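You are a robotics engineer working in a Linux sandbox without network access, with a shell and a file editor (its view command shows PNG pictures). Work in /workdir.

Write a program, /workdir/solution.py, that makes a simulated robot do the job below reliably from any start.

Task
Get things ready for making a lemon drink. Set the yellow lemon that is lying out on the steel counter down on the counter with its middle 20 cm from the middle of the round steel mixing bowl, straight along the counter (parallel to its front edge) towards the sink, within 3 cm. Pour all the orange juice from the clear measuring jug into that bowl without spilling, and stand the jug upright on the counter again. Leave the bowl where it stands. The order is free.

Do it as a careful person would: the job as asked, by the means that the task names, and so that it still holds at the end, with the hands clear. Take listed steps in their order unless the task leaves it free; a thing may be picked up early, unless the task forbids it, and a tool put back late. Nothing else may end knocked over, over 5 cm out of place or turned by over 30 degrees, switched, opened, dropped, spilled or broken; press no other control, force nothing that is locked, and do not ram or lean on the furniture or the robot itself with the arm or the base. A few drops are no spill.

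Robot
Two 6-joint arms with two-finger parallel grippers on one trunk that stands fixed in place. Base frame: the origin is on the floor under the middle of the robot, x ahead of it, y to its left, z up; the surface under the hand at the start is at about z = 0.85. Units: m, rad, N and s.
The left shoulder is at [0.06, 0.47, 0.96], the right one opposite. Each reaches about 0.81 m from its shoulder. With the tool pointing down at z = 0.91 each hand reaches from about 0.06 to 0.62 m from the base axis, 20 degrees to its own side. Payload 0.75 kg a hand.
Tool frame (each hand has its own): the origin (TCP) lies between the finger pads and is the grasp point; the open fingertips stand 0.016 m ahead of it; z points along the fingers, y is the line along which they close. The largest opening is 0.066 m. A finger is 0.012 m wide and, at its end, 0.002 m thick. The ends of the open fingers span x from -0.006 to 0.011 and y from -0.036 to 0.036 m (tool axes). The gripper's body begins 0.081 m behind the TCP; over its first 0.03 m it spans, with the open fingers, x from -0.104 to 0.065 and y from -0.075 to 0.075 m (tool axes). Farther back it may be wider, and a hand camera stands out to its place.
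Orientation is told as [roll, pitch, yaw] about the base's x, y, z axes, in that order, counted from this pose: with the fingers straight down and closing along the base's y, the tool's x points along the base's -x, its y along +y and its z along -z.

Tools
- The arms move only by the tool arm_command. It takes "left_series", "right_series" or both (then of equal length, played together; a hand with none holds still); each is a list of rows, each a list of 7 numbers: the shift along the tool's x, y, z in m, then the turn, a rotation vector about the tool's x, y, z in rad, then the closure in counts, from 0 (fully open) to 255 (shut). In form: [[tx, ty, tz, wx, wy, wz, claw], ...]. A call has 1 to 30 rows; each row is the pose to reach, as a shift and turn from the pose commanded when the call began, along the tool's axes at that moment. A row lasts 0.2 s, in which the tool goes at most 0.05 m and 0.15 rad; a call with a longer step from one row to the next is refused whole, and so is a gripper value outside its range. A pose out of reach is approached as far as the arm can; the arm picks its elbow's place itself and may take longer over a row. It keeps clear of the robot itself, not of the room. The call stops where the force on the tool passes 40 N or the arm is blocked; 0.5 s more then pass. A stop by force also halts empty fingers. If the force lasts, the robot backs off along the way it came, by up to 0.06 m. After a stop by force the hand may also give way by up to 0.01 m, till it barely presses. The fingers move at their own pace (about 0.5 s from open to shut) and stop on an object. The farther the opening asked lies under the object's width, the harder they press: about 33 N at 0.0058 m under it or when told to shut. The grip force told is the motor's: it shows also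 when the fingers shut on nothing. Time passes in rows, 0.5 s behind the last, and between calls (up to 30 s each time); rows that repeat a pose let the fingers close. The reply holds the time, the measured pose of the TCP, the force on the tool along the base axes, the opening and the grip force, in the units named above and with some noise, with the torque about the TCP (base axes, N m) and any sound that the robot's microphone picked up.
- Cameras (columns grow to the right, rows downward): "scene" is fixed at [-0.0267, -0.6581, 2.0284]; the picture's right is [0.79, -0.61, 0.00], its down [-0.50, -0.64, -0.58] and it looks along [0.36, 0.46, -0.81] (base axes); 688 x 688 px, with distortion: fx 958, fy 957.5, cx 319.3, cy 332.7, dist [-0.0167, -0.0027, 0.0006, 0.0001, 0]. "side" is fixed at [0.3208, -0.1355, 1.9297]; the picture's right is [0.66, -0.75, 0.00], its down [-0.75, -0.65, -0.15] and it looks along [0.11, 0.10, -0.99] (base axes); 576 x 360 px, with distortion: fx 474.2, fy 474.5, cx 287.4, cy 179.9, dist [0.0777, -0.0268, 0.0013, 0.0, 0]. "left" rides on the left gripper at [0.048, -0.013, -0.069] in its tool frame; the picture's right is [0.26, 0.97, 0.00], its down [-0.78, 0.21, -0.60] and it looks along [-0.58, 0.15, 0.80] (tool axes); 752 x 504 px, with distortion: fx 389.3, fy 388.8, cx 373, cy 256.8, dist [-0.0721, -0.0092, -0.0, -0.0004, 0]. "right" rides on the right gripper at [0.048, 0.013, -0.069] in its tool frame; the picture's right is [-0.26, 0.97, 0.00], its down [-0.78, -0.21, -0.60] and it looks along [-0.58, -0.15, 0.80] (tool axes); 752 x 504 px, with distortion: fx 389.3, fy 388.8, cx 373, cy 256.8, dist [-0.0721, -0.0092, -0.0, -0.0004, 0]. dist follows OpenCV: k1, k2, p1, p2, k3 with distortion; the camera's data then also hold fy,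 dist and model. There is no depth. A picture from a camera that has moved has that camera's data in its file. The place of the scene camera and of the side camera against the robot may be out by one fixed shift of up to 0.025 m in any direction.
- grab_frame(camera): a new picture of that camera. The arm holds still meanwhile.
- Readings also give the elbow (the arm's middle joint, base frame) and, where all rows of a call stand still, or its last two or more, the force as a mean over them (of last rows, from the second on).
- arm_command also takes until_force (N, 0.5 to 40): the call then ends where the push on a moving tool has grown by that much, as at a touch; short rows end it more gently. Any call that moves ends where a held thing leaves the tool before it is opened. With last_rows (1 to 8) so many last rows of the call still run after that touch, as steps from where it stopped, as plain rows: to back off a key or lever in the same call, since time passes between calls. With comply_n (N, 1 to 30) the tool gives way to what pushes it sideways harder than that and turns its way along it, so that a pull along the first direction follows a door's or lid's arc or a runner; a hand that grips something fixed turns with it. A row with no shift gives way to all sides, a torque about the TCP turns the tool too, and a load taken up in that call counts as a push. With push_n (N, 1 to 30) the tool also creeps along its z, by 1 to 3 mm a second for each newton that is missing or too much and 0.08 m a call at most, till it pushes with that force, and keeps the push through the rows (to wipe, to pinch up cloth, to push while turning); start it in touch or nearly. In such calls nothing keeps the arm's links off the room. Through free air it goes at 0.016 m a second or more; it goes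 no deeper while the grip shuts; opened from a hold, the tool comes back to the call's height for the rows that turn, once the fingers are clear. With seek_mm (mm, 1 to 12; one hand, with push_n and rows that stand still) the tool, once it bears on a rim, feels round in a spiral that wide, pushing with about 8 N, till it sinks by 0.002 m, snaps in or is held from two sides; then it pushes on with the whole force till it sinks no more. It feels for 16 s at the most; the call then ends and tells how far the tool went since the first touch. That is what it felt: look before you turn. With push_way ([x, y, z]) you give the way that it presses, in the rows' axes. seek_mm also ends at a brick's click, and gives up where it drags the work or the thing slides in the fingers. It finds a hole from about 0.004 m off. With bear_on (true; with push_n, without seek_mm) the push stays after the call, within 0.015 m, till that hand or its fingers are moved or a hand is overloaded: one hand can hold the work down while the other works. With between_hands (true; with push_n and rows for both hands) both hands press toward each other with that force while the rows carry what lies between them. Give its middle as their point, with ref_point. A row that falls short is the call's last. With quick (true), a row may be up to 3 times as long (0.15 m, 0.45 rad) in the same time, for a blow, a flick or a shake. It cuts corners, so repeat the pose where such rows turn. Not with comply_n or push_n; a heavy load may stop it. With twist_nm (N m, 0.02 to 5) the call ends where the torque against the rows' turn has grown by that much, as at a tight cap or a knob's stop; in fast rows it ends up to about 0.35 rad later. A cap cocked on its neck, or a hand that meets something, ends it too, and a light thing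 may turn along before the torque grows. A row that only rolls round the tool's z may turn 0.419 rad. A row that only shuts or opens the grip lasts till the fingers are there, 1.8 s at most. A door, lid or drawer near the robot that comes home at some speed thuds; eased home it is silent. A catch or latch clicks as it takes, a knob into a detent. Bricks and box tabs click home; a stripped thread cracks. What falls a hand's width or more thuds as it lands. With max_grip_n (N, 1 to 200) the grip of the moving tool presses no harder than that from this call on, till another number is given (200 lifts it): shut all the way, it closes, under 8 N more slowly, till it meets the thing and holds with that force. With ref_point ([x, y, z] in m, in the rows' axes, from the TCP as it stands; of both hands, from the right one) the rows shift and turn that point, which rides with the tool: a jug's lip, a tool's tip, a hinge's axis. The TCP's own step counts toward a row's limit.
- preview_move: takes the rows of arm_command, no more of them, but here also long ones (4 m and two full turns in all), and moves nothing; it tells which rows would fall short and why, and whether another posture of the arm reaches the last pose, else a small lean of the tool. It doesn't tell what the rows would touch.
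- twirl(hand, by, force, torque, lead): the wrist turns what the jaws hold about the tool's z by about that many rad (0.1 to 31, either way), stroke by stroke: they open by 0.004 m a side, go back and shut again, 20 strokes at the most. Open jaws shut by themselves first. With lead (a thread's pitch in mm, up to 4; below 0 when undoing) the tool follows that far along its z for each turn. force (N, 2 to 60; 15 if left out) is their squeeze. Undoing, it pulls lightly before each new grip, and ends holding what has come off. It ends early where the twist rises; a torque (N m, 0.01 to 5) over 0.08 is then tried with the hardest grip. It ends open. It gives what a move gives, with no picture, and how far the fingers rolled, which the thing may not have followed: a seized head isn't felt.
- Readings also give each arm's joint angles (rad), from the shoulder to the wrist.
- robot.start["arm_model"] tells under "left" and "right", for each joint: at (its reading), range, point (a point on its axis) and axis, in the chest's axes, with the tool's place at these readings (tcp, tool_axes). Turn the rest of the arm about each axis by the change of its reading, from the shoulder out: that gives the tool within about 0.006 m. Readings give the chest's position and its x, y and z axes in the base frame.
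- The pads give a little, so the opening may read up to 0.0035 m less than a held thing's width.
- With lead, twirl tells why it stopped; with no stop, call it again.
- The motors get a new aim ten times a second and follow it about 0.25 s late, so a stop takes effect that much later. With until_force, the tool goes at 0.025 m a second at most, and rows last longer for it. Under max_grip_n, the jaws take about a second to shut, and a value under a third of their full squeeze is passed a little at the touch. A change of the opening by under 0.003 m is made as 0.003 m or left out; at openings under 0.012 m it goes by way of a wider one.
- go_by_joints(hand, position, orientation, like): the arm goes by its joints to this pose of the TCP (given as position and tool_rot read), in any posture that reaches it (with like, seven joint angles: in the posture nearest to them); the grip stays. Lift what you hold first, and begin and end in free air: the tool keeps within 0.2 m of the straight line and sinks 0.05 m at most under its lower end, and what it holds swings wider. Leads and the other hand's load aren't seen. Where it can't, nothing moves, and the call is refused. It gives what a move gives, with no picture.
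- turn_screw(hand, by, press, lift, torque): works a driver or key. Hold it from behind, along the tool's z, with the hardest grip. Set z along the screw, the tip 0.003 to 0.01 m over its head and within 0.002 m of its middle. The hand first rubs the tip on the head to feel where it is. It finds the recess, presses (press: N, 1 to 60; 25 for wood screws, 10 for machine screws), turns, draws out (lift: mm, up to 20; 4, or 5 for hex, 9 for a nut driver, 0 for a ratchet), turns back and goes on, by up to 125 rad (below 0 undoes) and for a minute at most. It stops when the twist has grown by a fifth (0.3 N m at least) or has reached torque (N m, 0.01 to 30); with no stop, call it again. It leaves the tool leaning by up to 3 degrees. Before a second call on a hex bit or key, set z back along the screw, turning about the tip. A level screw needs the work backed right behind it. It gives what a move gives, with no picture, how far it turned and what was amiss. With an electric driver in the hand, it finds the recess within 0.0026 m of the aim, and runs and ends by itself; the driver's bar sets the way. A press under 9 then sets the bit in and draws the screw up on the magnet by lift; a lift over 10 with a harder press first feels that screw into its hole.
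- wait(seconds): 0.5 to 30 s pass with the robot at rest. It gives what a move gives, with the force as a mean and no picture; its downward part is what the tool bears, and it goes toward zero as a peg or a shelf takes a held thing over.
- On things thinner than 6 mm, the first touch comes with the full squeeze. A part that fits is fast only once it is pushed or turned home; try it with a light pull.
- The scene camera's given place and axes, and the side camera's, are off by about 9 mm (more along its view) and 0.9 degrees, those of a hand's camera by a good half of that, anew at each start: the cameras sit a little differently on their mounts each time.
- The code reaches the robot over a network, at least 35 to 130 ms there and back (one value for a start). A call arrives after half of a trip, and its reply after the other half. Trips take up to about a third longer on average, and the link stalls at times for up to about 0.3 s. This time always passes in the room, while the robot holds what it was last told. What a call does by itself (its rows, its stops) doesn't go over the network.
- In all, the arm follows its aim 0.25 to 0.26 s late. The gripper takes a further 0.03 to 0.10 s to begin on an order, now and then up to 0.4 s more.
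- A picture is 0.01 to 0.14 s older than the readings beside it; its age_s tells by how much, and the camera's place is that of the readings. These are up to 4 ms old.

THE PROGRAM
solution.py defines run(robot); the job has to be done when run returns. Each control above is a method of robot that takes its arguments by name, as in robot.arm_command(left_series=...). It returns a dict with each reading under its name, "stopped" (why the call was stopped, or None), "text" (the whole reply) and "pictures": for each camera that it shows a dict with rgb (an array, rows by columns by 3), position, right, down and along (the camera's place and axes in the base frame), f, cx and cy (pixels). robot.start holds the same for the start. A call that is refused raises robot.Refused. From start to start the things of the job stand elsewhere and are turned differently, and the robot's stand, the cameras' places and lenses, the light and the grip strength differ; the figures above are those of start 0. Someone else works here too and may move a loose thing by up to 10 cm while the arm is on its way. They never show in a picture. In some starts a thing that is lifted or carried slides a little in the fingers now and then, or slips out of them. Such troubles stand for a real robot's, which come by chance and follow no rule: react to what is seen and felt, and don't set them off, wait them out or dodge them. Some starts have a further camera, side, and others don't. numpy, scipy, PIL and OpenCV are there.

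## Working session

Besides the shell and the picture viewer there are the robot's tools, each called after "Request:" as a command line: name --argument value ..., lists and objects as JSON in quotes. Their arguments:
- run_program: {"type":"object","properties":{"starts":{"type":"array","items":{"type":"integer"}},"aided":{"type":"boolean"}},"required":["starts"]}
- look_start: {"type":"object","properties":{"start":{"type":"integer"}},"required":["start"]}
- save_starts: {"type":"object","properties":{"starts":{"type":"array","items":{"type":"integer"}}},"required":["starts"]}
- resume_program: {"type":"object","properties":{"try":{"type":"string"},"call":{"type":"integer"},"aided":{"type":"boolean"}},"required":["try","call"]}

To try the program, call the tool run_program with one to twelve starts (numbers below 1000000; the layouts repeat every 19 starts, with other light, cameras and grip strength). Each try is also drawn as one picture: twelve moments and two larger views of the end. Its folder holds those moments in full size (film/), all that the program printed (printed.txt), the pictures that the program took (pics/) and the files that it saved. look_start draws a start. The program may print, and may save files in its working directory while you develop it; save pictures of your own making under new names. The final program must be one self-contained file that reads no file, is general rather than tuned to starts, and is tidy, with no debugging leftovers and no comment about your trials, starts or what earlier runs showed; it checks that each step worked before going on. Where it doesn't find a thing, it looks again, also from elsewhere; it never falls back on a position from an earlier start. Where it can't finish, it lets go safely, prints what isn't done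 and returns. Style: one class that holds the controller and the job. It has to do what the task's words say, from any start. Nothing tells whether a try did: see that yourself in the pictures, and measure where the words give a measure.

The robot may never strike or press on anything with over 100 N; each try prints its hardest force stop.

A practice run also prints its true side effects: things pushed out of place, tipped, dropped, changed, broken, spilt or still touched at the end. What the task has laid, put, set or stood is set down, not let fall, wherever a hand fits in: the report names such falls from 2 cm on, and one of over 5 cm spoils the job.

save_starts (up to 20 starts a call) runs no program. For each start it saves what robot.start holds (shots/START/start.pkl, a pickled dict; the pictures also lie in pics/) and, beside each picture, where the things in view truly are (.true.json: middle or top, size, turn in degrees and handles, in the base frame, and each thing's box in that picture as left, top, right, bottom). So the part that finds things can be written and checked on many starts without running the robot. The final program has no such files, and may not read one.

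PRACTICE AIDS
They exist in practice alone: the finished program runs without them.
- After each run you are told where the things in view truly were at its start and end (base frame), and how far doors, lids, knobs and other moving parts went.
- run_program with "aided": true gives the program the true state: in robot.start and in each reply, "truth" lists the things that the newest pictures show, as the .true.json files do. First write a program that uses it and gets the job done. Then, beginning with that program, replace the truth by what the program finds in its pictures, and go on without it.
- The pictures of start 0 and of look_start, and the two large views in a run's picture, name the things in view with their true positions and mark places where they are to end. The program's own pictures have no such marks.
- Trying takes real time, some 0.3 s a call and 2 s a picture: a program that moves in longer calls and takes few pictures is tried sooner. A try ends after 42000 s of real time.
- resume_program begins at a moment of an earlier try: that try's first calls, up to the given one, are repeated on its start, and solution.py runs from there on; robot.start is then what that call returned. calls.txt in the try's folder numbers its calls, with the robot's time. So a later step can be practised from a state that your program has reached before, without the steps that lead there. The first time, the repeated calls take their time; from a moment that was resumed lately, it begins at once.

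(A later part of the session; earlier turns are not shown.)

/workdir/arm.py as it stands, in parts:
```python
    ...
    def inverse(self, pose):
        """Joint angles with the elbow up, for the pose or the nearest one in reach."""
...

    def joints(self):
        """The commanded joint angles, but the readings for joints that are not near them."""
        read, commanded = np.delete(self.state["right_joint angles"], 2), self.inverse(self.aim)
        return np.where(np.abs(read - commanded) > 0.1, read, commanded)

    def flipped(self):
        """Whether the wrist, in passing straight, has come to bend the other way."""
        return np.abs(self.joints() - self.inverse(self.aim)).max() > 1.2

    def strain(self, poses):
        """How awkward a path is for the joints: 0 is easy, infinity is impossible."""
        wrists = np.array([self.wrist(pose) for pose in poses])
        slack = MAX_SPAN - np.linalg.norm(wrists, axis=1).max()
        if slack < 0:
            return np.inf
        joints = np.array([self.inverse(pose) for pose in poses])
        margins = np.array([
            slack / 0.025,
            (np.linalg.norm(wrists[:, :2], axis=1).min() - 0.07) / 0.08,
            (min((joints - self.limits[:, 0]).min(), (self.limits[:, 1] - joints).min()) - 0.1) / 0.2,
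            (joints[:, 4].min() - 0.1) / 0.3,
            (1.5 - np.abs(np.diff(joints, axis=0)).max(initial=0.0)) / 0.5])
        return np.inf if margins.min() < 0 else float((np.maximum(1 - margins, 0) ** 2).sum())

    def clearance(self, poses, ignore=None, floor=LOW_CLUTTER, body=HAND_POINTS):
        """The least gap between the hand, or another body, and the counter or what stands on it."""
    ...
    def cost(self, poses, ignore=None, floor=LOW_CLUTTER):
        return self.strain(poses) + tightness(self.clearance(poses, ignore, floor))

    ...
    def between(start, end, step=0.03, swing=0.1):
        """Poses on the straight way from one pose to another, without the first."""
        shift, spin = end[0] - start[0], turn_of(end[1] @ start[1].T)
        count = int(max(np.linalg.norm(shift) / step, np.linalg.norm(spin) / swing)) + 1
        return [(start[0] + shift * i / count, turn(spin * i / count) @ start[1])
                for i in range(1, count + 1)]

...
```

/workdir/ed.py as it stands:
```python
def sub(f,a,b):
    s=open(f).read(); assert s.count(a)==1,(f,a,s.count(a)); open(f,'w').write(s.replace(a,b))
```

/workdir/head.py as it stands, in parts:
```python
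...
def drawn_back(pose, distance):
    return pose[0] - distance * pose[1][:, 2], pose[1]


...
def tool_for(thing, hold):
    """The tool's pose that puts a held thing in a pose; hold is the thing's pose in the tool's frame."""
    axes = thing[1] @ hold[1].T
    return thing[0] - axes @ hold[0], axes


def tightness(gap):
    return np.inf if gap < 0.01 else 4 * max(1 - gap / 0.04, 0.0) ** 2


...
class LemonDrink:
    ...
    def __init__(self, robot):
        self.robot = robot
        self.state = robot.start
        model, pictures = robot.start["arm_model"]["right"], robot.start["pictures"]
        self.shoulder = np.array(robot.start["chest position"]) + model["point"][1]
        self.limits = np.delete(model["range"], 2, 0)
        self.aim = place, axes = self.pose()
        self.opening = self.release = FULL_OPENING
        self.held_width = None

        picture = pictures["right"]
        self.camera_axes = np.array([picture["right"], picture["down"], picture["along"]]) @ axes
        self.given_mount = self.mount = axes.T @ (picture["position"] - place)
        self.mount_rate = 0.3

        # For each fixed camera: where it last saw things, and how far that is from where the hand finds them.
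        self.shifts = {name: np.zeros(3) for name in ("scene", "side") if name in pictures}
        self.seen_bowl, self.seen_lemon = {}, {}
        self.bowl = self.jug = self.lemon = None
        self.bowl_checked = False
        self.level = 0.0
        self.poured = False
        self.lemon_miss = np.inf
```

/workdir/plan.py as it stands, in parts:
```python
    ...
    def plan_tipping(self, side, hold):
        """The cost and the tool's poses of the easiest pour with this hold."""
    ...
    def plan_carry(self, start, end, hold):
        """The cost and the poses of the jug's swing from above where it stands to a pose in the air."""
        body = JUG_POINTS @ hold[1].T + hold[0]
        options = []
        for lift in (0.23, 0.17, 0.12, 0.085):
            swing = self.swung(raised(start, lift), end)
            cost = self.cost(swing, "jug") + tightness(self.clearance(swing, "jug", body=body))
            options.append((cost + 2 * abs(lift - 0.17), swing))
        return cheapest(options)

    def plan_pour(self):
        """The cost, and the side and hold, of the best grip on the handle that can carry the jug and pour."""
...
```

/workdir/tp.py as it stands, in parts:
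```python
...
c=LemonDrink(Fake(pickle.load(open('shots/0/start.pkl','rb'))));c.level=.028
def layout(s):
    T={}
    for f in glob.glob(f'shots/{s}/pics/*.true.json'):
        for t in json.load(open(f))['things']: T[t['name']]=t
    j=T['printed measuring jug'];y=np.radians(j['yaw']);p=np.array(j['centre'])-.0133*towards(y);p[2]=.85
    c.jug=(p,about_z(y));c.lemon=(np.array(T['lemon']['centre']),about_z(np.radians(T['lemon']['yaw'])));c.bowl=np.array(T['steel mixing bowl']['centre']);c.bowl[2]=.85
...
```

```bash
cd /workdir; cat vision.py
```

```text
    # ------------------------------------------------------------- pictures

    def view_of(self, camera):
        return self.develop(self.robot.grab_frame(camera=camera)["pictures"][camera])

    @staticmethod
    def develop(picture):
        """A picture with its colour cast and brightness evened out, and its camera."""
        rgb = picture["rgb"].astype(np.float32)
        light = rgb.mean(2)
        mid = rgb[(light > 0.5 * np.percentile(light, 75)) & (light <= max(np.median(light), 220))] + 1
        rgb /= np.median(mid / mid.mean(1, keepdims=True), 0)
        rgb = cv2.GaussianBlur(rgb * np.float32(130.0 / np.median(mid)), (0, 0), 0.8)
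        return {"rgb": rgb, "hsv": cv2.split(cv2.cvtColor(rgb, cv2.COLOR_RGB2HSV)),
                "edges": {}, "free": np.ones(light.shape, np.uint8),
                "place": np.array(picture["position"]),
                "axes": np.array([picture["right"], picture["down"], picture["along"]]),
                "focal": np.array([picture["f"], picture.get("fy", picture["f"])]),
                "middle": np.array([picture["cx"], picture["cy"]]),
                "dist": np.array(picture.get("dist", np.zeros(5)), float)}

    def hand_view(self):
        """A picture of the hand camera with the fingers masked, and the tool's place as read."""
        view = self.view_of("right")
        left, _, right = np.linalg.svd(view["axes"].T @ self.camera_axes)
        axes = left @ right
        view["tool"] = view["place"] - axes @ self.given_mount
        if self.opening == FULL_OPENING and self.mount_rate < 0.55:
            self.find_mount(view)
        view["place"] = view["tool"] + axes @ self.mount
        closed = np.array([0.0, (FULL_OPENING - self.state["right_gripper_width"]) / 2, 0.0])
        for side in (1, -1):
            corners = self.project(view, ((FINGER - closed) * [1, side, 1]) @ axes.T + view["tool"])
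            corners[[0, 3]] += 2000 * unit(corners[[0, 3]] - corners[[1, 2]])
            cv2.fillPoly(view["free"], [corners.astype(np.int32)], 0)
        view["free"] = cv2.erode(view["free"], np.ones((13, 13)))
        return view

    def find_mount(self, view):
        """Correct where the hand camera sits by where it sees the open fingertips."""
        view = dict(view, place=self.given_mount, axes=self.camera_axes, edges={})
        moves = grid((SHIFT_X, steps(0.016, 0.001)), (SHIFT_Y, steps(0.014, 0.001)), (SHIFT_Z, steps(0.02, 0.002)))
        pose, _ = self.sweep(view, self.finger_shape, (np.zeros(3), np.eye(3)), moves)
        pose, rate = self.fit(view, self.finger_shape, pose, [0.001, 0.001, 0.0015, 0.004, 0.004, 0.008],
                              blurs=(2.0, 1.2, 0.8))
        if rate > self.mount_rate:
            self.mount, self.mount_rate = self.given_mount - pose[0], rate

    @staticmethod
    def project(view, points):
        """Pixels of points; those far outside the view land far outside the picture."""
        seen = (points - view["place"]) @ view["axes"].T
        depth = np.maximum(seen[..., 2], 1e-3)
        x, y = seen[..., 0] / depth, seen[..., 1] / depth
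        k1, k2, p1, p2, k3 = view["dist"]
        r2 = np.minimum(x * x + y * y, 2.0)
        gain = 1 + r2 * (k1 + r2 * (k2 + r2 * k3)) + 2 * (p1 * y + p2 * x).clip(-0.01, 0.01)
        return np.stack([x * gain + p2 * r2, y * gain + p1 * r2], -1) * view["focal"] + view["middle"]

    @staticmethod
    def at_height(view, pixel, height):
        bent = ((np.asarray(pixel) - view["middle"]) / view["focal"]).reshape(1, 1, 2)
        x, y = cv2.undistortPoints(bent, np.eye(3), view["dist"]).ravel()
        way = np.array([x, y, 1.0]) @ view["axes"]
        return view["place"] + way * (height - view["place"][2]) / min(way[2], -1e-3)

    @staticmethod
    def sample(field, pixels):
        flat = pixels.reshape(-1, pixels.shape[-2], 2).astype(np.float32)
        values = cv2.remap(field, flat, None, cv2.INTER_LINEAR, borderMode=cv2.BORDER_CONSTANT)
        return values.reshape(pixels.shape[:-1] + field.shape[2:])

    @staticmethod
    def edges(view, kind, blur):
        """Edge directions as doubled angles, so that faint outlines count as strong ones do."""
        fields = view["edges"]
        if kind not in fields:
            red, green, blue = cv2.split(view["rgb"])
            colour = (red + green) / 2 - blue
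            layers = [colour] if kind == "colour" else [(red + green + blue) / 3, 0.5 * colour]
            slopes = [(cv2.Sobel(layer, cv2.CV_32F, 1, 0), cv2.Sobel(layer, cv2.CV_32F, 0, 1))
                      for layer in layers]
            xx, yy, xy = (sum(s[i] * s[j] for s in slopes) for i, j in ((0, 0), (1, 1), (0, 1)))
            floor = 4 * np.median(xx + yy) + (90.0 if kind == "colour" else 12.0) ** 2
            scale = cv2.dilate(xx + yy, np.ones((3, 3))) + floor
            fields[kind] = np.dstack([yy - xx, -2 * xy]) * (view["free"] / scale)[..., None]
        if (kind, blur) not in fields:
            fields[kind, blur] = cv2.GaussianBlur(fields[kind], (0, 0), blur)
        return fields[kind, blur]

    @staticmethod
    def orange(view):
        hue, saturation, _ = view["hsv"]
        return (np.clip((saturation - 0.1) / 0.25, 0, 1) * ((hue > 12) & (hue < 40))).astype(np.float32)

    @staticmethod
    def yellow(view, darkest):
        hue, saturation, value = view["hsv"]
        return ((hue > 40) & (hue < 66) & (saturation > 0.55) & (value > darkest)).astype(np.uint8)

    # --------------------------------------------------------------- shapes
    # A shape gives its outline, in short pieces, as seen from a point of its own frame.

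    @staticmethod
    def finger_shape(_eye):
        finger = np.vstack([line(a, b, count) for a, b, count in zip(FINGER, FINGER[1:], (12, 8, 12))])
        return np.vstack([finger, finger * [1, -1, 1]])

    @staticmethod
    def bowl_shape(_eye):
        angles = np.linspace(0, 2 * np.pi, 61)
        return np.vstack([pieces(ring(BOWL_RADIUS, BOWL_HEIGHT - 0.002, angles)),
                          pieces(ring(BOWL_RADIUS - 0.006, BOWL_HEIGHT - 0.001, angles))])

    @staticmethod
    def lemon_shape(eye):
        size = np.array([LEMON_HALF_LENGTH, LEMON_RADIUS, LEMON_RADIUS])
        eye = eye / size
        across = unit(np.cross(eye, [1.0, 0.01, 0.0]))
        along = unit(np.cross(eye, across))
        angles = np.linspace(0, 2 * np.pi, 73)[:, None]
        circle = np.sqrt(max(1 - 1 / (eye @ eye), 0)) * (np.cos(angles) * across + np.sin(angles) * along)
        return pieces((eye / (eye @ eye) + circle) * size)

    @staticmethod
    def wall_radius(height):
        return JUG_FOOT_RADIUS + (JUG_RIM_RADIUS - JUG_FOOT_RADIUS) * height / JUG_HEIGHT

    @staticmethod
    def rim_shape(_eye, spout=0.0):
        angles = np.linspace(-np.pi, np.pi, 73)
        bulge = spout * np.sin(np.clip(1 - (np.pi - np.abs(angles)) / 0.51, 0, 1) * np.pi / 2) ** 2
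        return pieces(ring(JUG_RIM_RADIUS - 0.0005 - bulge * (JUG_LIP[0] + JUG_RIM_RADIUS), JUG_HEIGHT, angles))

    def wall_shape(self, eye):
        """The two flanks of the jug and the near edge of its foot."""
        half = np.arccos(min(self.wall_radius(eye[2]) / np.hypot(eye[0], eye[1]), 0.999))
        angles = heading(eye) + np.linspace(-half, half, 21)
        foot = ring(JUG_FOOT_RADIUS, 0.0, angles)
        top = ring(self.wall_radius(0.12), 0.12, angles)
        return np.vstack([pieces(foot), line(foot[0], top[0], 16), line(foot[-1], top[-1], 16)])

    @staticmethod
    def handle_shape(eye):
        x, z = HANDLE_X - HANDLE_BEND, HANDLE_TOP - HANDLE_BEND
        bend = np.linspace(0, np.pi / 2, 7)[1:-1]
        spine = np.vstack([
            np.linspace([JUG_RIM_RADIUS + 0.002, 0, HANDLE_TOP], [x, 0, HANDLE_TOP], 5),
            np.stack([x + HANDLE_BEND * np.sin(bend), 0 * bend, z + HANDLE_BEND * np.cos(bend)], 1),
            np.linspace([HANDLE_X, 0, z], [HANDLE_X - 0.001, 0, HANDLE_END], 20)])
        way = unit(np.gradient(spine, axis=0))
        out = unit(np.cross(way, eye - spine))
        wide = np.array([0.0, HANDLE_HALF_WIDTH, 0.0])
        thick = np.cross(way, [0.0, HANDLE_HALF_THICKNESS, 0.0])
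        a, b = (out @ wide)[:, None], (out * thick).sum(1, keepdims=True)
        flank = (a * wide + b * thick) / np.hypot(a, b)
        angles = np.linspace(0, np.pi, 6)[:, None]
        tip = spine[-1] + np.cos(angles) * flank[-1] + np.sin(angles) * 0.006 * way[-1]
        return np.vstack([pieces(spine + flank), pieces(spine - flank), pieces(tip)])

    def juice_shape(self, _eye, level):
        return pieces(ring(self.wall_radius(level) - 0.002, level, np.linspace(0, 2 * np.pi, 41)))

    def body_shape(self, eye):
        return np.vstack([self.rim_shape(eye), self.wall_shape(eye)])

    def jug_shape(self, eye):
        return np.vstack([self.rim_shape(eye, 1.0), self.wall_shape(eye), self.handle_shape(eye)])

    def filled_jug_shape(self, eye):
        juice = [self.juice_shape(eye, self.level)] if self.level > 0 else []
        return np.vstack([self.jug_shape(eye)] + juice)

    # ------------------------------------------------------- fitting shapes

    @staticmethod
    def outline(view, shape, pose):
        place, axes = pose
        return shape(axes.T @ (view["place"] - place)) @ axes.T + place

    def support(self, view, outline, kind, blur):
        """How well each piece of an outline lies on an edge of its own direction."""
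        ends = self.project(view, outline)
        way = unit(ends[..., 1, :] - ends[..., 0, :])
        edge = self.sample(self.edges(view, kind, blur), ends.mean(-2))
        return edge[..., 0] * (way[..., 0] ** 2 - way[..., 1] ** 2) \
            + edge[..., 1] * 2 * way[..., 0] * way[..., 1]

    def match(self, view, shape, pose, kind="all", blur=0.8):
        """The mean support of as much of a shape as is in sight."""
        outline = self.outline(view, shape, pose)
        in_sight = self.sample(view["free"], self.project(view, outline.mean(1))).sum()
        return float(self.support(view, outline, kind, blur).sum() / max(in_sight, len(outline) / 4))

    def rates(self, view, outline, pivot, moves, kind, blur):
        """The mean support of an outline after each move (a shift, and a turn about the pivot)."""
        rates = []
        for part in np.array_split(moves, 1 + len(moves) // 500):
            moved = (outline - pivot).reshape(-1, 3) @ turn(part[:, 3:]).transpose(0, 2, 1)
            moved = (moved + pivot + part[:, None, :3]).reshape(len(part), -1, 2, 3)
            rates.append(self.support(view, moved, kind, blur).mean(1))
        return np.concatenate(rates)

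    def sweep(self, view, shape, pose, moves, kind="all", blur=2.0):
        """The best of the given moves of a shape, and the rates of them all."""
        rates = self.rates(view, self.outline(view, shape, pose), pose[0], moves, kind, blur)
        best = moves[rates.argmax()]
        return (pose[0] + best[:3], turn(best[3:]) @ pose[1]), rates

    @staticmethod
    def peaks(places, rates, count, gap):
        """The best-rated places that lie a gap apart, each with its rate."""
        for _ in range(count):
            best = places[rates.argmax()]
            yield best, rates.max()
            rates = np.where(np.linalg.norm(places - best, axis=1) < gap, -1.0, rates)

    def fit(self, view, shape, pose, spread, kind="all", blurs=(3.0, 2.0, 1.2, 0.8)):
        """Draw a shape onto the picture's edges by ever narrower random search.

        spread tells how far each shift and turn may be off. Returns the pose and its rate.
        """
        place, axes = pose
        spread = np.asarray(spread, float)
        random = np.random.default_rng(0)
        mean, cover = np.zeros(6), np.eye(6)
        for blur in blurs:
            move = mean * spread
            eye = (turn(move[3:]) @ axes).T @ (view["place"] - place - move[:3])
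            outline = shape(eye) @ axes.T + place
            pivot = outline.mean((0, 1))
            for _ in range(5):
                tries = np.vstack([mean, random.multivariate_normal(mean, cover, 400)])
                rates = self.rates(view, outline, pivot, tries * spread, kind, blur)
                best = tries[np.argsort(0.003 / blur * (tries ** 2).sum(1) - rates)[:40]]
                cover = 0.3 * cover + 0.7 * (best - mean).T @ (best - mean) / len(best)
                mean = best.mean(0)
            cover = 2.0 * cover + 1e-4 * np.eye(6)
        move = mean * spread
        return turned((place + move[:3], axes), pivot + move[:3], turn(move[3:])), float(rates[0])

    def track(self, view, shape, pose, reach, spin):
        """The pose of a shape that lies within reach, and about spin in angle, of the one expected."""
        step = reach / 8
        moves = grid(*((way, steps(reach, step)) for way in (SHIFT_X, SHIFT_Y, SHIFT_Z)))
        rates = self.sweep(view, shape, pose, moves, blur=3.0)[1] - 0.02 * (moves ** 2).sum(1) / reach ** 2
        fits = [self.fit(view, shape, (pose[0] + shift, pose[1]), [step] * 3 + [spin] * 3)
                for shift, _ in self.peaks(moves[:, :3], rates, 3, 2.5 * step)]
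        pose = max(fits, key=lambda fit: fit[1])[0]
        return pose, self.match(view, shape, pose)

    @staticmethod
    def levelled(view, pose):
        """The pose of a thing that is known to stand upright, and by what the hand's tilt is misread."""
        twist = Rotation.align_vectors([UP], [pose[1][:, 2]])[0].as_matrix()
        return turned(pose, view["tool"], twist), twist

    # ------------------------------------------------- things in one picture

    @staticmethod
    def area_grid(step):
        (x0, x1), (y0, y1) = WORK_AREA
        return grid((SHIFT_X, np.arange(x0, x1, step)), (SHIFT_Y, np.arange(y0, y1, step)))

    def bowl_in(self, view):
        """The likeliest middle of the bowl's foot, and its rate."""
        pose, _ = self.sweep(view, self.bowl_shape, (COUNTER_Z * UP, np.eye(3)), self.area_grid(0.006))
        pose, rate = self.fit(view, self.bowl_shape, pose, [0.004, 0.004, 0, 0, 0, 0], blurs=(1.2, 0.8))
        return pose[0], rate

    def lemon_spot_in(self, view):
        """The place on the counter of the yellow patch that is nearest to the lemon in size, or None."""
        mask = cv2.morphologyEx(self.yellow(view, 110), cv2.MORPH_OPEN, np.ones((3, 3)))
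        _, _, stats, middles = cv2.connectedComponentsWithStats(mask)
        spots = []
        for area, middle in zip(stats[1:, cv2.CC_STAT_AREA], middles[1:]):
            place = self.at_height(view, middle, COUNTER_Z + LEMON_RADIUS)
            scale = view["focal"][0] / np.linalg.norm(place - view["place"])
            share = area / (np.pi * LEMON_RADIUS * LEMON_HALF_LENGTH * scale ** 2)
            if inside(place, WORK_AREA) and 0.25 < share < 2.5:
                spots.append((abs(np.log(share)), place))
        return cheapest(spots)[1]

    def lemon_in(self, view):
        """The pose of the lemon on the counter as seen from afar, or None."""
        place = self.lemon_spot_in(view)
        if place is None:
            return None
        moves = grid((SHIFT_X, steps(0.024, 0.003)), (SHIFT_Y, steps(0.024, 0.003)))
        tries = [self.sweep(view, self.lemon_shape, (place, about_z(yaw)), moves, "colour")
                 for yaw in np.arange(0, np.pi, np.pi / 12)]
        pose = max(tries, key=lambda item: item[1].max())[0]
        pose, rate = self.fit(view, self.lemon_shape, pose, [0.003, 0.003, 0, 0, 0, 0.15], "colour", (1.2, 0.8))
        return pose if rate > 0.25 else None

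    def lemon_near(self, view, reach):
        """The pose of the lemon close before the hand, where it may lie with either end up; or None."""
        place, axes = self.lemon
        moves = grid(*((way, steps(reach, reach / 8)) for way in (SHIFT_X, SHIFT_Y, SHIFT_Z)))
        fits = []
        for pitch in (-0.23, 0.0, 0.23):
            pose, _ = self.sweep(view, self.lemon_shape, (place, axes @ about_y(pitch)), moves, "colour", 3.0)
            fits.append(self.fit(view, self.lemon_shape, pose, [0.003] * 3 + [0.1, 0.1, 0.2]))
        pose = max(fits, key=lambda fit: fit[1])[0]
        within = self.project(view, (self.outline(view, self.lemon_shape, pose)[:, 0] + pose[0]) / 2)
        if self.match(view, self.lemon_shape, pose) < 0.25 or self.sample(self.yellow(view, 50), within).mean() < 0.6:
            return None
        return pose[0], about_z(heading(pose[1][:, 0]))

    def jug_spots_in(self, view):
        """Likely places of the filled jug, each after its rate: where orange lies inside its outline."""
        places = self.area_grid(0.008)[:, :3] + COUNTER_Z * UP
        disc = np.vstack([ring(r, 0.025, np.arange(0, 6.28, 0.006 / r)) for r in (0.015, 0.03, 0.042)])
        shares = self.sample(self.orange(view), self.project(view, places[:, None] + disc)).mean(1)
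        moves = grid((SHIFT_X, steps(0.039, 0.003)), (SHIFT_Y, steps(0.039, 0.003)))
        spots = []
        for place, share in self.peaks(places, shares, 3, 0.1):
            pose, rates = self.sweep(view, self.body_shape, (place, np.eye(3)), moves, blur=1.2)
            spots.append((rates.max() + 0.1 * share, pose[0]))
        return spots

    def jug_in(self, view, near):
        """The jug's pose in a picture from above, by its rim, then its wall, then its handle; or None."""
        moves = grid((SHIFT_X, steps(0.14, 0.004)), (SHIFT_Y, steps(0.14, 0.004)), (SHIFT_Z, steps(0.016, 0.008)))
        _, rates = self.sweep(view, self.rim_shape, (near, np.eye(3)), moves, blur=3.0)
        leans = grid((TURN_X + JUG_HEIGHT * SHIFT_Y, steps(0.12, 0.015)),
                     (TURN_Y - JUG_HEIGHT * SHIFT_X, steps(0.12, 0.015)))
        fits = []
        for shift, _ in self.peaks(moves[:, :3], rates, 3, 0.02):
            pose, _ = self.sweep(view, self.body_shape, (near + shift, np.eye(3)), leans, blur=3.0)
            fits.append(self.fit(view, self.body_shape, pose, [0.004, 0.004, 0.005, 0.04, 0.04, 0]))
        place, axes = max(fits, key=lambda fit: fit[1])[0]
        pose = max(((place, axes @ about_z(yaw)) for yaw in np.arange(0, 2 * np.pi, 0.04)),
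                   key=lambda pose: self.match(view, self.jug_shape, pose, blur=2.0))
        pose, rate = self.fit(view, self.jug_shape, pose, [0.002] * 3 + [0.02, 0.02, 0.04], blurs=(2.0, 1.2, 0.8))
        return pose if rate > 0.28 else None

    def juice_share(self, view, pose):
        """How much of the jug's floor looks orange."""
        floor = np.vstack([ring(r, 0.004, np.arange(0, 6.28, 0.003 / r)) for r in np.arange(0.005, 0.046, 0.005)])
        return float(self.sample(self.orange(view), self.project(view, floor @ pose[1].T + pose[0])).mean())

    def level_in(self, view, pose):
        """The height of the juice in the jug; 0 if it is empty."""
        if self.juice_share(view, pose) < 0.25:
            return 0.0
        return max(np.arange(0.004, 0.12, 0.0005), key=lambda level: self.match(
            view, lambda eye: self.juice_shape(eye, level), pose, "colour", 1.2))
```

```bash
cd /workdir; cat dev.py; cat sm.sh; cat t10.py; cat tp.py; cat t8.py; cat ed.py; cat dl.py
```

```text
import pickle, time
np.set_printoptions(precision=3, suppress=True, linewidth=200)
mm = lambda v: np.round(np.array(v) * 1000).astype(int).tolist()


class Spy:
    def __init__(s, robot):
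        s.r = robot; s.start = robot.start; s.Refused = robot.Refused; s.truth = {}; s.note(robot.start); s.fmax = 0
    def note(s, r):
        for t in r.get('truth') or []: s.truth[t['name']] = t
        return r
    def grab_frame(s, **k):
        r = s.note(s.r.grab_frame(**k)); s.pic = r['pictures'][k['camera']]; return r
    def wait(s, **k): return s.note(s.r.wait(**k))
    def arm_command(s, **k):
        r = s.note(s.r.arm_command(**k)); s.fmax = max(s.fmax, np.linalg.norm(r['right_ft_force']))
        if r['stopped']: print('   STOP', r['clock'], r['stopped'], r['text'][:300].replace('\n', ' '))
        return r


class Dev(LemonDrink):
    log = []
    def t(s, name):
        t = s.robot.truth.get(name)
        return None if t is None else np.array(t['centre'])
    def tjug(s):
        j = s.robot.truth.get('printed measuring jug')
        if j is None: return None
        y = np.radians(j['yaw']); c = np.array(j['centre']) - .0133 * towards(y); c[2] -= .0725
        return c, about_z(y)
    def say(s, *a): print(f"[{s.state['clock']:.0f}]", *a, flush=True)
    def hand_view(s):
        v = super().hand_view(); s.snap('view'); return v
    def snap(s, tag, cam=None):
        if cam: s.robot.grab_frame(camera=cam)
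        s.log.append(dict(tag=tag, cam=cam or 'right', pic=s.robot.pic, truth=dict(s.robot.truth), read={k: v for k, v in s.state.items() if k not in ('pictures', 'truth', 'arm_model')}, aim=s.aim, jug=s.jug, lemon=s.lemon, level=s.level, mount=s.mount, bowl=s.bowl))
    def track(s, view, shape, pose, reach, spin):
        p, r = super().track(view, shape, pose, reach, spin)
        s.log[-1]['fit'] = (shape.__name__, p); s.say('  track', shape.__name__, f'#{len(s.log)-1} rate {r:.2f} shift', mm(p[0] - pose[0]), 'rot', np.degrees(turn_of(p[1] @ pose[1].T)).round(1)); return p, r
    def jug_in(s, view, near):
        p = super().jug_in(view, near)
        if p: s.log[-1]['fit'] = ('jug_shape', p)
        s.say('  jug_in', f'#{len(s.log)-1}', p and f"match {s.match(view, s.jug_shape, p):.2f} juice {s.juice_share(view, p):.2f}"); return p
    def lemon_near(s, view, reach):
        p = super().lemon_near(view, reach)
        if p: s.log[-1]['fit'] = ('lemon_shape', p)
        s.say('  lemon_near', f'#{len(s.log)-1}', p and (mm(p[0] - s.lemon[0]), round(np.degrees(heading(p[1][:, 0]))), round(s.match(view, s.lemon_shape, p), 2))); return p
    def find_bowl(s):
        super().find_bowl(); b = s.t('steel mixing bowl')
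        s.say('bowl', s.bowl, 'mount', mm(s.mount - s.given_mount), round(s.mount_rate, 2), 'shifts', {k: mm(v) for k, v in s.shifts.items()}, b is not None and ('err', mm((s.bowl - b)[:2])))
    def find_jug(s):
        super().find_jug(); j = s.tjug()
        s.say('jug', s.jug[0], round(np.degrees(heading(s.jug[1][:, 0]))), 'level', round(s.level, 4), j and ('err', mm(s.jug[0] - j[0]), round(np.degrees(heading(j[1].T @ s.jug[1][:, 0])))))
    def find_lemon(s):
        super().find_lemon(); l, b = s.t('lemon'), s.t('steel mixing bowl')
        s.say('lemon', s.lemon[0], 'miss', {n: mm((p[0] - s.seen_bowl[n] - .2 * TO_SINK)[:2]) for n, p in s.seen_lemon.items() if n in s.seen_bowl}, l is not None and ('true miss', mm((l - b - .2 * TO_SINK)[:2]), 'tilt', s.robot.truth['lemon']['tilt']))
    def take_jug(s, hold):
        s.j0 = j0 = s.tjug(); r = super().take_jug(hold); s.hold = hold
        if s.robot.truth: s.snap('shut', 'right')
        j = s.tjug(); s.say('took jug w', r[0], 'dip', round(np.degrees(np.arcsin(-hold[1][2, 2]))), 'twist', np.degrees(turn_of(r[1])).round(1), j and ('nudged', mm(j[0] - j0[0]), round(np.degrees(heading(j0[1].T @ j[1][:, 0])))))
        return r
    def set_opening(s, opening, **k):
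        if opening == 0 and s.robot.truth:
            s.snap('pre', 'right'); j = s.tjug()
            if s.release != FULL_OPENING: s.say('  pre-shut jug', mm(j[0] - s.j0[0]), round(np.degrees(heading(s.j0[1].T @ j[1][:, 0]))), 'handle in read tool', mm(s.pose()[1].T @ (j[0] + j[1] @ HANDLE_GRIP - s.pose()[0])))
        return super().set_opening(opening, **k)
    def held(s, tag):
        if not s.robot.truth: return
        s.snap(tag, list(s.shifts)[-1]); j = s.robot.truth['printed measuring jug']; p, a = s.pose()
        ja = a @ s.hold[1]; jp = p + a @ s.hold[0]; c = jp + ja @ [.0133, 0, .0725]
        s.say('  ', tag, 'tilt', j['tilt'], 'read', round(np.degrees(np.arccos(ja[2, 2]))), 'centre true-read', mm(np.array(j['centre']) - c),  'gap', s.gap(j, ja), 'trail', mm(s.aim[0] - p), 'F', round(np.linalg.norm(s.state['right_ft_force'])), 'w', s.state['right_gripper_width'])
    def gap(s, j, ja):
        z = ja[:, 2]; t = np.radians(j['tilt']) - np.arccos(z[2]); ax = unit(np.cross(UP, z)) if z[2] < .99 else -ja[:, 1]
        ja = turn(t * ax) @ ja; o = np.array(j['centre']) - ja @ [.0133, 0, .0725]
        pts = np.vstack([ring(s.wall_radius(h), h, np.arange(0, 6.28, .1)) for h in np.linspace(0, .145, 30)] + [JUG_LIP]) @ ja.T + o
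        b = s.t('steel mixing bowl'); r = np.linalg.norm((pts - b)[:, :2], axis=1)
        return mm(np.hypot(r - .129, pts[:, 2] - .975).min()), 'lipz', mm(pts[-1, 2] - .975), 'lip', mm((pts[-1] - b)[:2])
    tipping_now = False; count = 0
    def flipped(s):
        r = super().flipped()
        if r: s.say('FLIPPED', np.degrees(s.joints()).round(), np.degrees(s.inverse(s.aim)).round())
        return r
    def play(s, poses, **k):
        r = super().play(poses, **k)
        if s.tipping_now and len(poses) > 4:
            s.count += 1
            if s.count % 3 == 0: s.held('tip')
        return r
    def tip(s, poses):
        s.held('staged')
        if s.robot.truth: s.snap('inhand', 'right')
        s.say('tip span', round(max(np.linalg.norm(s.wrist(p)) for p in poses), 3), 'bowl', s.bowl)
        s.tipping_now = True
        try: super().tip(poses)
        finally: s.tipping_now = False
        if s.robot.truth: s.snap('inhand2', 'right')
    def take_lemon(s, grip):
        l0 = s.t('lemon'); s.say('take lemon bearing', round(np.degrees(heading(grip[1][:, 1]))) - 90, 'dip', round(np.degrees(np.arctan2(-grip[1][2, 2], -grip[1][2, 0]))))
        super().take_lemon(grip)
        if s.robot.truth: s.snap('shut', 'right')
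        s.say('took lemon w', s.held_width, s.state['right_grasp_force'], l0 is not None and ('nudged', mm(s.t('lemon') - l0), 'tcp-lemon', mm(s.pose()[0] - s.t('lemon'))))
    def let_go(s):
        if s.robot.truth and s.opening == 0:
            s.snap('down', 'right'); n = 'lemon' if s.release == FULL_OPENING else 'printed measuring jug'; t = s.robot.truth[n]
            s.say('  down', n, t['centre'], 'tilt', t['tilt'], 'foot', t['foot_top_z'][0], 'trail', mm(s.aim[0] - s.pose()[0]))
        super().let_go()
        if s.robot.truth:
            s.snap('free', 'right'); s.say('  free', [(s.robot.truth[n]['centre'], s.robot.truth[n]['yaw'], s.robot.truth[n]['tilt']) for n in ('lemon', 'printed measuring jug')])
    def turn_jug(s, plan):
        s.say('TURN JUG for', plan.__name__); super().turn_jug(plan)
    def plan_stand(s, hold):
        p = super().plan_stand(hold); s.say('stand shift', mm(p[0] - s.jug[0]), round(np.degrees(heading(s.jug[1].T @ p[1][:, 0])))); return p


def run(robot):
    d = Dev(Spy(robot)); t = time.process_time()
    try: d.work()
    finally:
        d.say('END fmax', round(d.robot.fmax), 'cpu', round(time.process_time() - t))
        pickle.dump((d.log, dict(robot.start)), open('log.pkl', 'wb'))
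#!/bin/sh
for d in /workdir/runs/$1*; do echo "== $d"; grep -v "${2:-tip tilt}" $d/printed.txt | cut -c1-200; done
from tp import *
for s in range(19):
    layout(s);cost,plan=c.plan_pour();side,hold=plan;tc,poses=c.plan_tipping(side,hold);g=tool_for(c.jug,hold)
    way=c.plan_carry(g,poses[0],hold)[1]
    f=lambda P:np.degrees([c.inverse(p)[3:] for p in P])
    A=f([drawn_back(g,b) for b in (.1,.05,0)]);L=f(c.between(g,way[0]));W=f(way);T=f(poses)
    print(s,side,round(cost,1),'dip',round(np.degrees(np.arcsin(-hold[1][2,2]))),'lift',round(way[0][0][2]-g[0][2],2),'grip',A[-1].round(),'minbend appr/lift/swing/tip',[round(X[:,1].min()) for X in (A,L,W,T)],'max tw/roll',[round(abs(np.vstack([A,L,W,T])[:,k]).max()) for k in (0,2)])
import pickle,sys,json,glob,time
exec(''.join(open(f).read() for f in('head.py','arm.py','vision.py','plan.py','job.py')))
np.set_printoptions(precision=3,suppress=True,linewidth=200)
mm=lambda v:np.round(np.array(v)*1000).astype(int).tolist()
class Fake:
    def __init__(s,start): s.start=start
c=LemonDrink(Fake(pickle.load(open('shots/0/start.pkl','rb'))));c.level=.028
def layout(s):
    T={}
    for f in glob.glob(f'shots/{s}/pics/*.true.json'):
        for t in json.load(open(f))['things']: T[t['name']]=t
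    j=T['printed measuring jug'];y=np.radians(j['yaw']);p=np.array(j['centre'])-.0133*towards(y);p[2]=.85
    c.jug=(p,about_z(y));c.lemon=(np.array(T['lemon']['centre']),about_z(np.radians(T['lemon']['yaw'])));c.bowl=np.array(T['steel mixing bowl']['centre']);c.bowl[2]=.85
if __name__=='__main__':
  for s in range(19):
    layout(s);t=time.time();cost,plan=c.plan_pour();side,hold=plan;tc,poses=c.plan_tipping(side,hold);c.aim=poses[0]
    t1=time.time();st=c.plan_stand(hold);t2=time.time();sh=mm(st[0]-c.jug[0]),round(heading(c.jug[1].T@st[1][:,0]),1);c.jug=st
    d=pickle.load(open(f'shots/{s}/start.pkl','rb'));e=LemonDrink(Fake(d));e.glance(d['pictures'])
    print(s,side,round(cost,1),'stand',sh,'lemon',round(c.plan_lemon()[0],1),'t',round(t1-t,1),round(t2-t1,1),{n:(mm((p[0]-c.lemon[0]-e.seen_bowl[n]+c.bowl)[:2]),round((np.degrees(heading(c.lemon[1].T@p[1][:,0]))+90)%180-90)) for n,p in e.seen_lemon.items()})
from dl import *
log,c=load(sys.argv[1])
print(np.degrees(c.limits).round(0).tolist())
for i,e in enumerate(log[:int(sys.argv[3])]):
    if i<int(sys.argv[2]) or e['tag']=='tip': continue
    c.state=e['read'];q=np.delete(e['read']['right_joint angles'],2)
    j=e['truth']['printed measuring jug'];p,a=c.pose()
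    print(i,e['tag'],round(e['read']['clock']),'jug',j['centre'],j['yaw'],'tcp',p,'q',np.degrees(q).round(0),'cmd-q',np.degrees(c.inverse(e['aim'])-q).round(0),'q3',e['read']['right_joint angles'][2],'F',np.round(e['read']['right_ft_force']))
def sub(f,a,b):
    s=open(f).read(); assert s.count(a)==1,(f,a,s.count(a)); open(f,'w').write(s.replace(a,b))
import pickle,sys,glob,numpy as np,cv2
exec(''.join(open(f).read() for f in ('head.py','arm.py','vision.py','plan.py','job.py')))
from mont import mont
np.set_printoptions(precision=3,suppress=True,linewidth=200)
mm=lambda v:np.round(np.array(v)*1000,1).tolist()
class Fake:
    def __init__(s,start): s.start=start
    def grab_frame(s,camera): return {'pictures':{camera:s.pic}}
def load(run):
    log,start=pickle.load(open(glob.glob(f'runs/{run}*/log.pkl')[0],'rb'))
    return log,LemonDrink(Fake(start))
def view(c,e):
    c.robot.pic=e['pic'];c.state=e['read'];c.mount=e['mount'];c.mount_rate=1;c.jug=e['jug'];c.lemon=e['lemon'];c.level=e['level'];c.bowl=e['bowl']
    return c.hand_view() if e['cam']=='right' else c.develop(e['pic'])
def tjug(e):
    j=e['truth']['printed measuring jug'];y=np.radians(j['yaw']);c=np.array(j['centre'])-.0133*towards(y);c[2]=.85
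    return c,about_z(y)
def tlem(e):
    L=e['truth']['lemon'];return np.array(L['centre']),about_z(np.radians(L['yaw']))
def draw(c,img,v,shape,pose,col):
    p,a=pose;o=shape(a.T@(v['place']-p))@a.T+p
    for s in c.project(v,o):
        if np.abs(s).max()<3000: cv2.line(img,tuple((s[0]*16).astype(int)),tuple((s[1]*16).astype(int)),col,1,cv2.LINE_AA,4)
def show(run,idx,out='v/show.png',cols=3,scale=.7):
    log,c=load(run);ims=[]
    for i in idx:
        e=log[i];v=view(c,e);img=e['pic']['rgb'].copy()
        if 'fit' in e: draw(c,img,v,getattr(c,e['fit'][0]),e['fit'][1],(0,0,255))
        cs,_=cv2.findContours(v['free'],cv2.RETR_LIST,cv2.CHAIN_APPROX_SIMPLE);cv2.drawContours(img,cs,-1,(0,255,0),1)
        ims.append(img)
    mont(ims,out,cols,scale,[f"{i} {log[i]['tag']}" for i in idx])
if __name__=='__main__':
    show(sys.argv[1],[int(a) for a in sys.argv[2:]])
```

```bash
cd /workdir; ls runs/013_start33; cut -c1-600 runs/013_start33/calls.txt | head -12; python3 t10.py
```

```text
calls.txt
film
film.png
pics
printed.txt
solution.py
1 3.0 s arm_command
2 4.8 s arm_command
3 5.8 s arm_command
4 9.6 s arm_command
5 12.6 s go_by_joints
6 13.6 s arm_command
7 16.1 s arm_command
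8 20.4 s go_by_joints
9 24.7 s go_by_joints
10 26.1 s go_by_joints
11 29.1 s arm_command
12 32.1 s arm_command
0 1 2.2 dip 25 lift 0.17 grip [-64.  83. 128.] minbend appr/lift/swing/tip [83, 85, 22, 22] max tw/roll [138, 128]
1 -1 3.3 dip 25 lift 0.23 grip [-74.  71. 131.] minbend appr/lift/swing/tip [71, 72, 16, 30] max tw/roll [146, 131]
2 -1 1.0 dip 32 lift 0.17 grip [-61.  76. 126.] minbend appr/lift/swing/tip [76, 78, 23, 23] max tw/roll [124, 126]
3 1 1.8 dip 25 lift 0.17 grip [-144.   28.  155.] minbend appr/lift/swing/tip [27, 16, 21, 22] max tw/roll [144, 155]
4 -1 0.7 dip 32 lift 0.17 grip [-54.  85. 128.] minbend appr/lift/swing/tip [85, 88, 26, 25] max tw/roll [137, 128]
5 -1 4.5 dip 25 lift 0.23 grip [-80.  61. 123.] minbend appr/lift/swing/tip [61, 62, 17, 30] max tw/roll [146, 123]
6 -1 3.6 dip 25 lift 0.23 grip [-73.  70. 121.] minbend appr/lift/swing/tip [70, 72, 17, 30] max tw/roll [146, 121]
7 1 3.1 dip 25 lift 0.23 grip [ 103.   47. -136.] minbend appr/lift/swing/tip [47, 45, 15, 22] max tw/roll [138, 136]
8 1 0.7 dip 32 lift 0.17 grip [  53.   86. -130.] minbend appr/lift/swing/tip [86, 89, 26, 26] max tw/roll [137, 130]
9 -1 6.9 dip 25 lift 0.09 grip [-67.  75.  96.] minbend appr/lift/swing/tip [75, 76, 14, 30] max tw/roll [145, 97]
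10 1 3.6 dip 25 lift 0.23 grip [ 148.   30. -159.] minbend appr/lift/swing/tip [25, 15, 16, 22] max tw/roll [148, 159]
11 1 2.6 dip 32 lift 0.12 grip [  57.   86. -111.] minbend appr/lift/swing/tip [86, 88, 24, 24] max tw/roll [146, 111]
12 -1 3.1 dip 25 lift 0.23 grip [-76.  66. 124.] minbend appr/lift/swing/tip [66, 68, 16, 30] max tw/roll [146, 124]
13 1 1.2 dip 32 lift 0.17 grip [ 132.   15. -140.] minbend appr/lift/swing/tip [14, 11, 26, 26] max tw/roll [136, 140]
14 -1 2.0 dip 32 lift 0.17 grip [ 154.   15. -159.] minbend appr/lift/swing/tip [9, 7, 22, 23] max tw/roll [154, 159]
15 -1 2.4 dip 25 lift 0.17 grip [  91.   55. -133.] minbend appr/lift/swing/tip [55, 55, 22, 22] max tw/roll [138, 133]
16 -1 4.4 dip 20 lift 0.17 grip [ 111.   50. -143.] minbend appr/lift/swing/tip [50, 46, 28, 28] max tw/roll [150, 143]
17 1 0.9 dip 32 lift 0.17 grip [-106.   30.  128.] minbend appr/lift/swing/tip [30, 29, 23, 23] max tw/roll [124, 128]
18 -1 1.9 dip 32 lift 0.17 grip [-94.  39. 125.] minbend appr/lift/swing/tip [39, 39, 22, 28] max tw/roll [134, 125]
```

```bash
cd /workdir; mkdir -p bak && cp head.py arm.py vision.py plan.py job.py dev.py bak/ && cat > p1.py <<'EOF'
from ed import sub
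sub('head.py', """        self.held_width = None

        picture""", """        self.held_width = None
        self.adrift = False

        picture""")
sub('head.py', """        self.bowl_checked = False
""", """        self.bowl_checked = self.jug_awkward = False
""")
a = open('arm.py').read()
i, j = a.index("    def joints(self):"), a.index("    def strain(self, poses):")
a = a[:i] + '''    def joints(self):
        return np.delete(self.state["right_joint angles"], 2)

    def flipped(self):
        """Whether the wrist, in passing straight, has come to bend the other way."""
        return np.abs(self.joints() - self.inverse(self.aim)).max() > 0.8

''' + a[j:]
open('arm.py', 'w').write(a)
sub('arm.py', """        joints = np.array([self.inverse(pose) for pose in poses])
        margins""", """        joints = np.array([self.inverse(pose) for pose in poses])
        spare = np.minimum(joints - self.limits[:, 0], self.limits[:, 1] - joints)
        # The straighter the wrist, the less the hand has to turn to drive its twist or roll into a stop.
        wrist_room = joints[:, 4] * np.sin(np.minimum(spare[:, [3, 5]].min(1), np.pi / 2))
        margins""")
sub('arm.py', """            (min((joints - self.limits[:, 0]).min(), (self.limits[:, 1] - joints).min()) - 0.1) / 0.2,
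            (joints[:, 4].min() - 0.1) / 0.3,
""", """            (spare.min() - 0.1) / 0.2,
            (wrist_room.min() - 0.11) / 0.2,
""")
open('t10.py','w').write('''from tp import *
def room(P):
    J=np.array([c.inverse(p) for p in P]);sp=np.minimum(J-c.limits[:,0],c.limits[:,1]-J)
    return round(np.degrees((J[:,4]*np.sin(np.minimum(sp[:,[3,5]].min(1),np.pi/2))).min()))
print(np.degrees(c.limits).round().tolist())
for s in range(19):
    layout(s);cost,plan=c.plan_pour()
    if plan is None: print(s,'none');continue
    side,hold=plan;tc,poses=c.plan_tipping(side,hold);g=tool_for(c.jug,hold)
    way=c.plan_carry(g,poses[0],hold)[1]
    print(s,side,round(cost,1),'dip',round(np.degrees(np.arcsin(-hold[1][2,2]))),'lift',round(way[0][0][2]-g[0][2],2),'grip',np.degrees(c.inverse(g)[3:]).round(),'room appr/lift/swing/tip',[room(X) for X in ([drawn_back(g,b) for b in (.1,.05,0)],c.between(g,way[0]),way,poses)])
''')
sub('plan.py', """            cost = self.cost(swing, "jug") + tightness(self.clearance(swing, "jug", body=body))
""", """            cost = (self.strain(self.between(start, swing[0])) + self.cost(swing, "jug")
                    + tightness(self.clearance(swing, "jug", body=body)))
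""")
EOF
python3 p1.py; python3 t10.py
```

```text
[[-175.0, 175.0], [-104.0, 70.0], [2.0, 178.0], [-175.0, 175.0], [-105.0, 126.0], [-175.0, 175.0]]
0 1 2.2 dip 25 lift 0.17 grip [-64.  83. 128.] room appr/lift/swing/tip [61, 66, 22, 22]
1 -1 3.1 dip 25 lift 0.23 grip [-74.  71. 131.] room appr/lift/swing/tip [49, 55, 16, 26]
2 -1 1.0 dip 32 lift 0.17 grip [-61.  76. 126.] room appr/lift/swing/tip [57, 63, 23, 23]
3 1 2.3 dip 32 lift 0.17 grip [-126.   18.  137.] room appr/lift/swing/tip [11, 13, 28, 29]
4 -1 0.7 dip 32 lift 0.17 grip [-54.  85. 128.] room appr/lift/swing/tip [62, 68, 26, 25]
5 -1 4.4 dip 25 lift 0.17 grip [-80.  61. 123.] room appr/lift/swing/tip [48, 52, 14, 26]
6 -1 3.5 dip 25 lift 0.17 grip [-73.  70. 121.] room appr/lift/swing/tip [57, 61, 14, 26]
7 1 3.0 dip 25 lift 0.23 grip [ 103.   47. -136.] room appr/lift/swing/tip [29, 34, 15, 22]
8 1 0.7 dip 32 lift 0.17 grip [  53.   86. -130.] room appr/lift/swing/tip [62, 68, 26, 26]
9 -1 7.3 dip 25 lift 0.09 grip [-67.  75.  96.] room appr/lift/swing/tip [73, 76, 14, 26]
10 1 4.4 dip 32 lift 0.17 grip [ 133.   18. -143.] room appr/lift/swing/tip [10, 12, 23, 34]
11 1 2.4 dip 25 lift 0.17 grip [  63.   89. -114.] room appr/lift/swing/tip [77, 81, 17, 16]
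12 -1 3.0 dip 25 lift 0.17 grip [-76.  66. 124.] room appr/lift/swing/tip [51, 56, 14, 26]
13 1 1.8 dip 32 lift 0.17 grip [ 132.   15. -140.] room appr/lift/swing/tip [9, 10, 26, 26]
14 none
15 -1 2.4 dip 25 lift 0.17 grip [  91.   55. -133.] room appr/lift/swing/tip [37, 42, 22, 22]
16 -1 4.4 dip 20 lift 0.17 grip [ 111.   50. -143.] room appr/lift/swing/tip [27, 31, 28, 20]
17 1 0.9 dip 32 lift 0.17 grip [-106.   30.  128.] room appr/lift/swing/tip [22, 25, 23, 23]
18 -1 1.9 dip 32 lift 0.17 grip [-94.  39. 125.] room appr/lift/swing/tip [30, 34, 22, 28]
```

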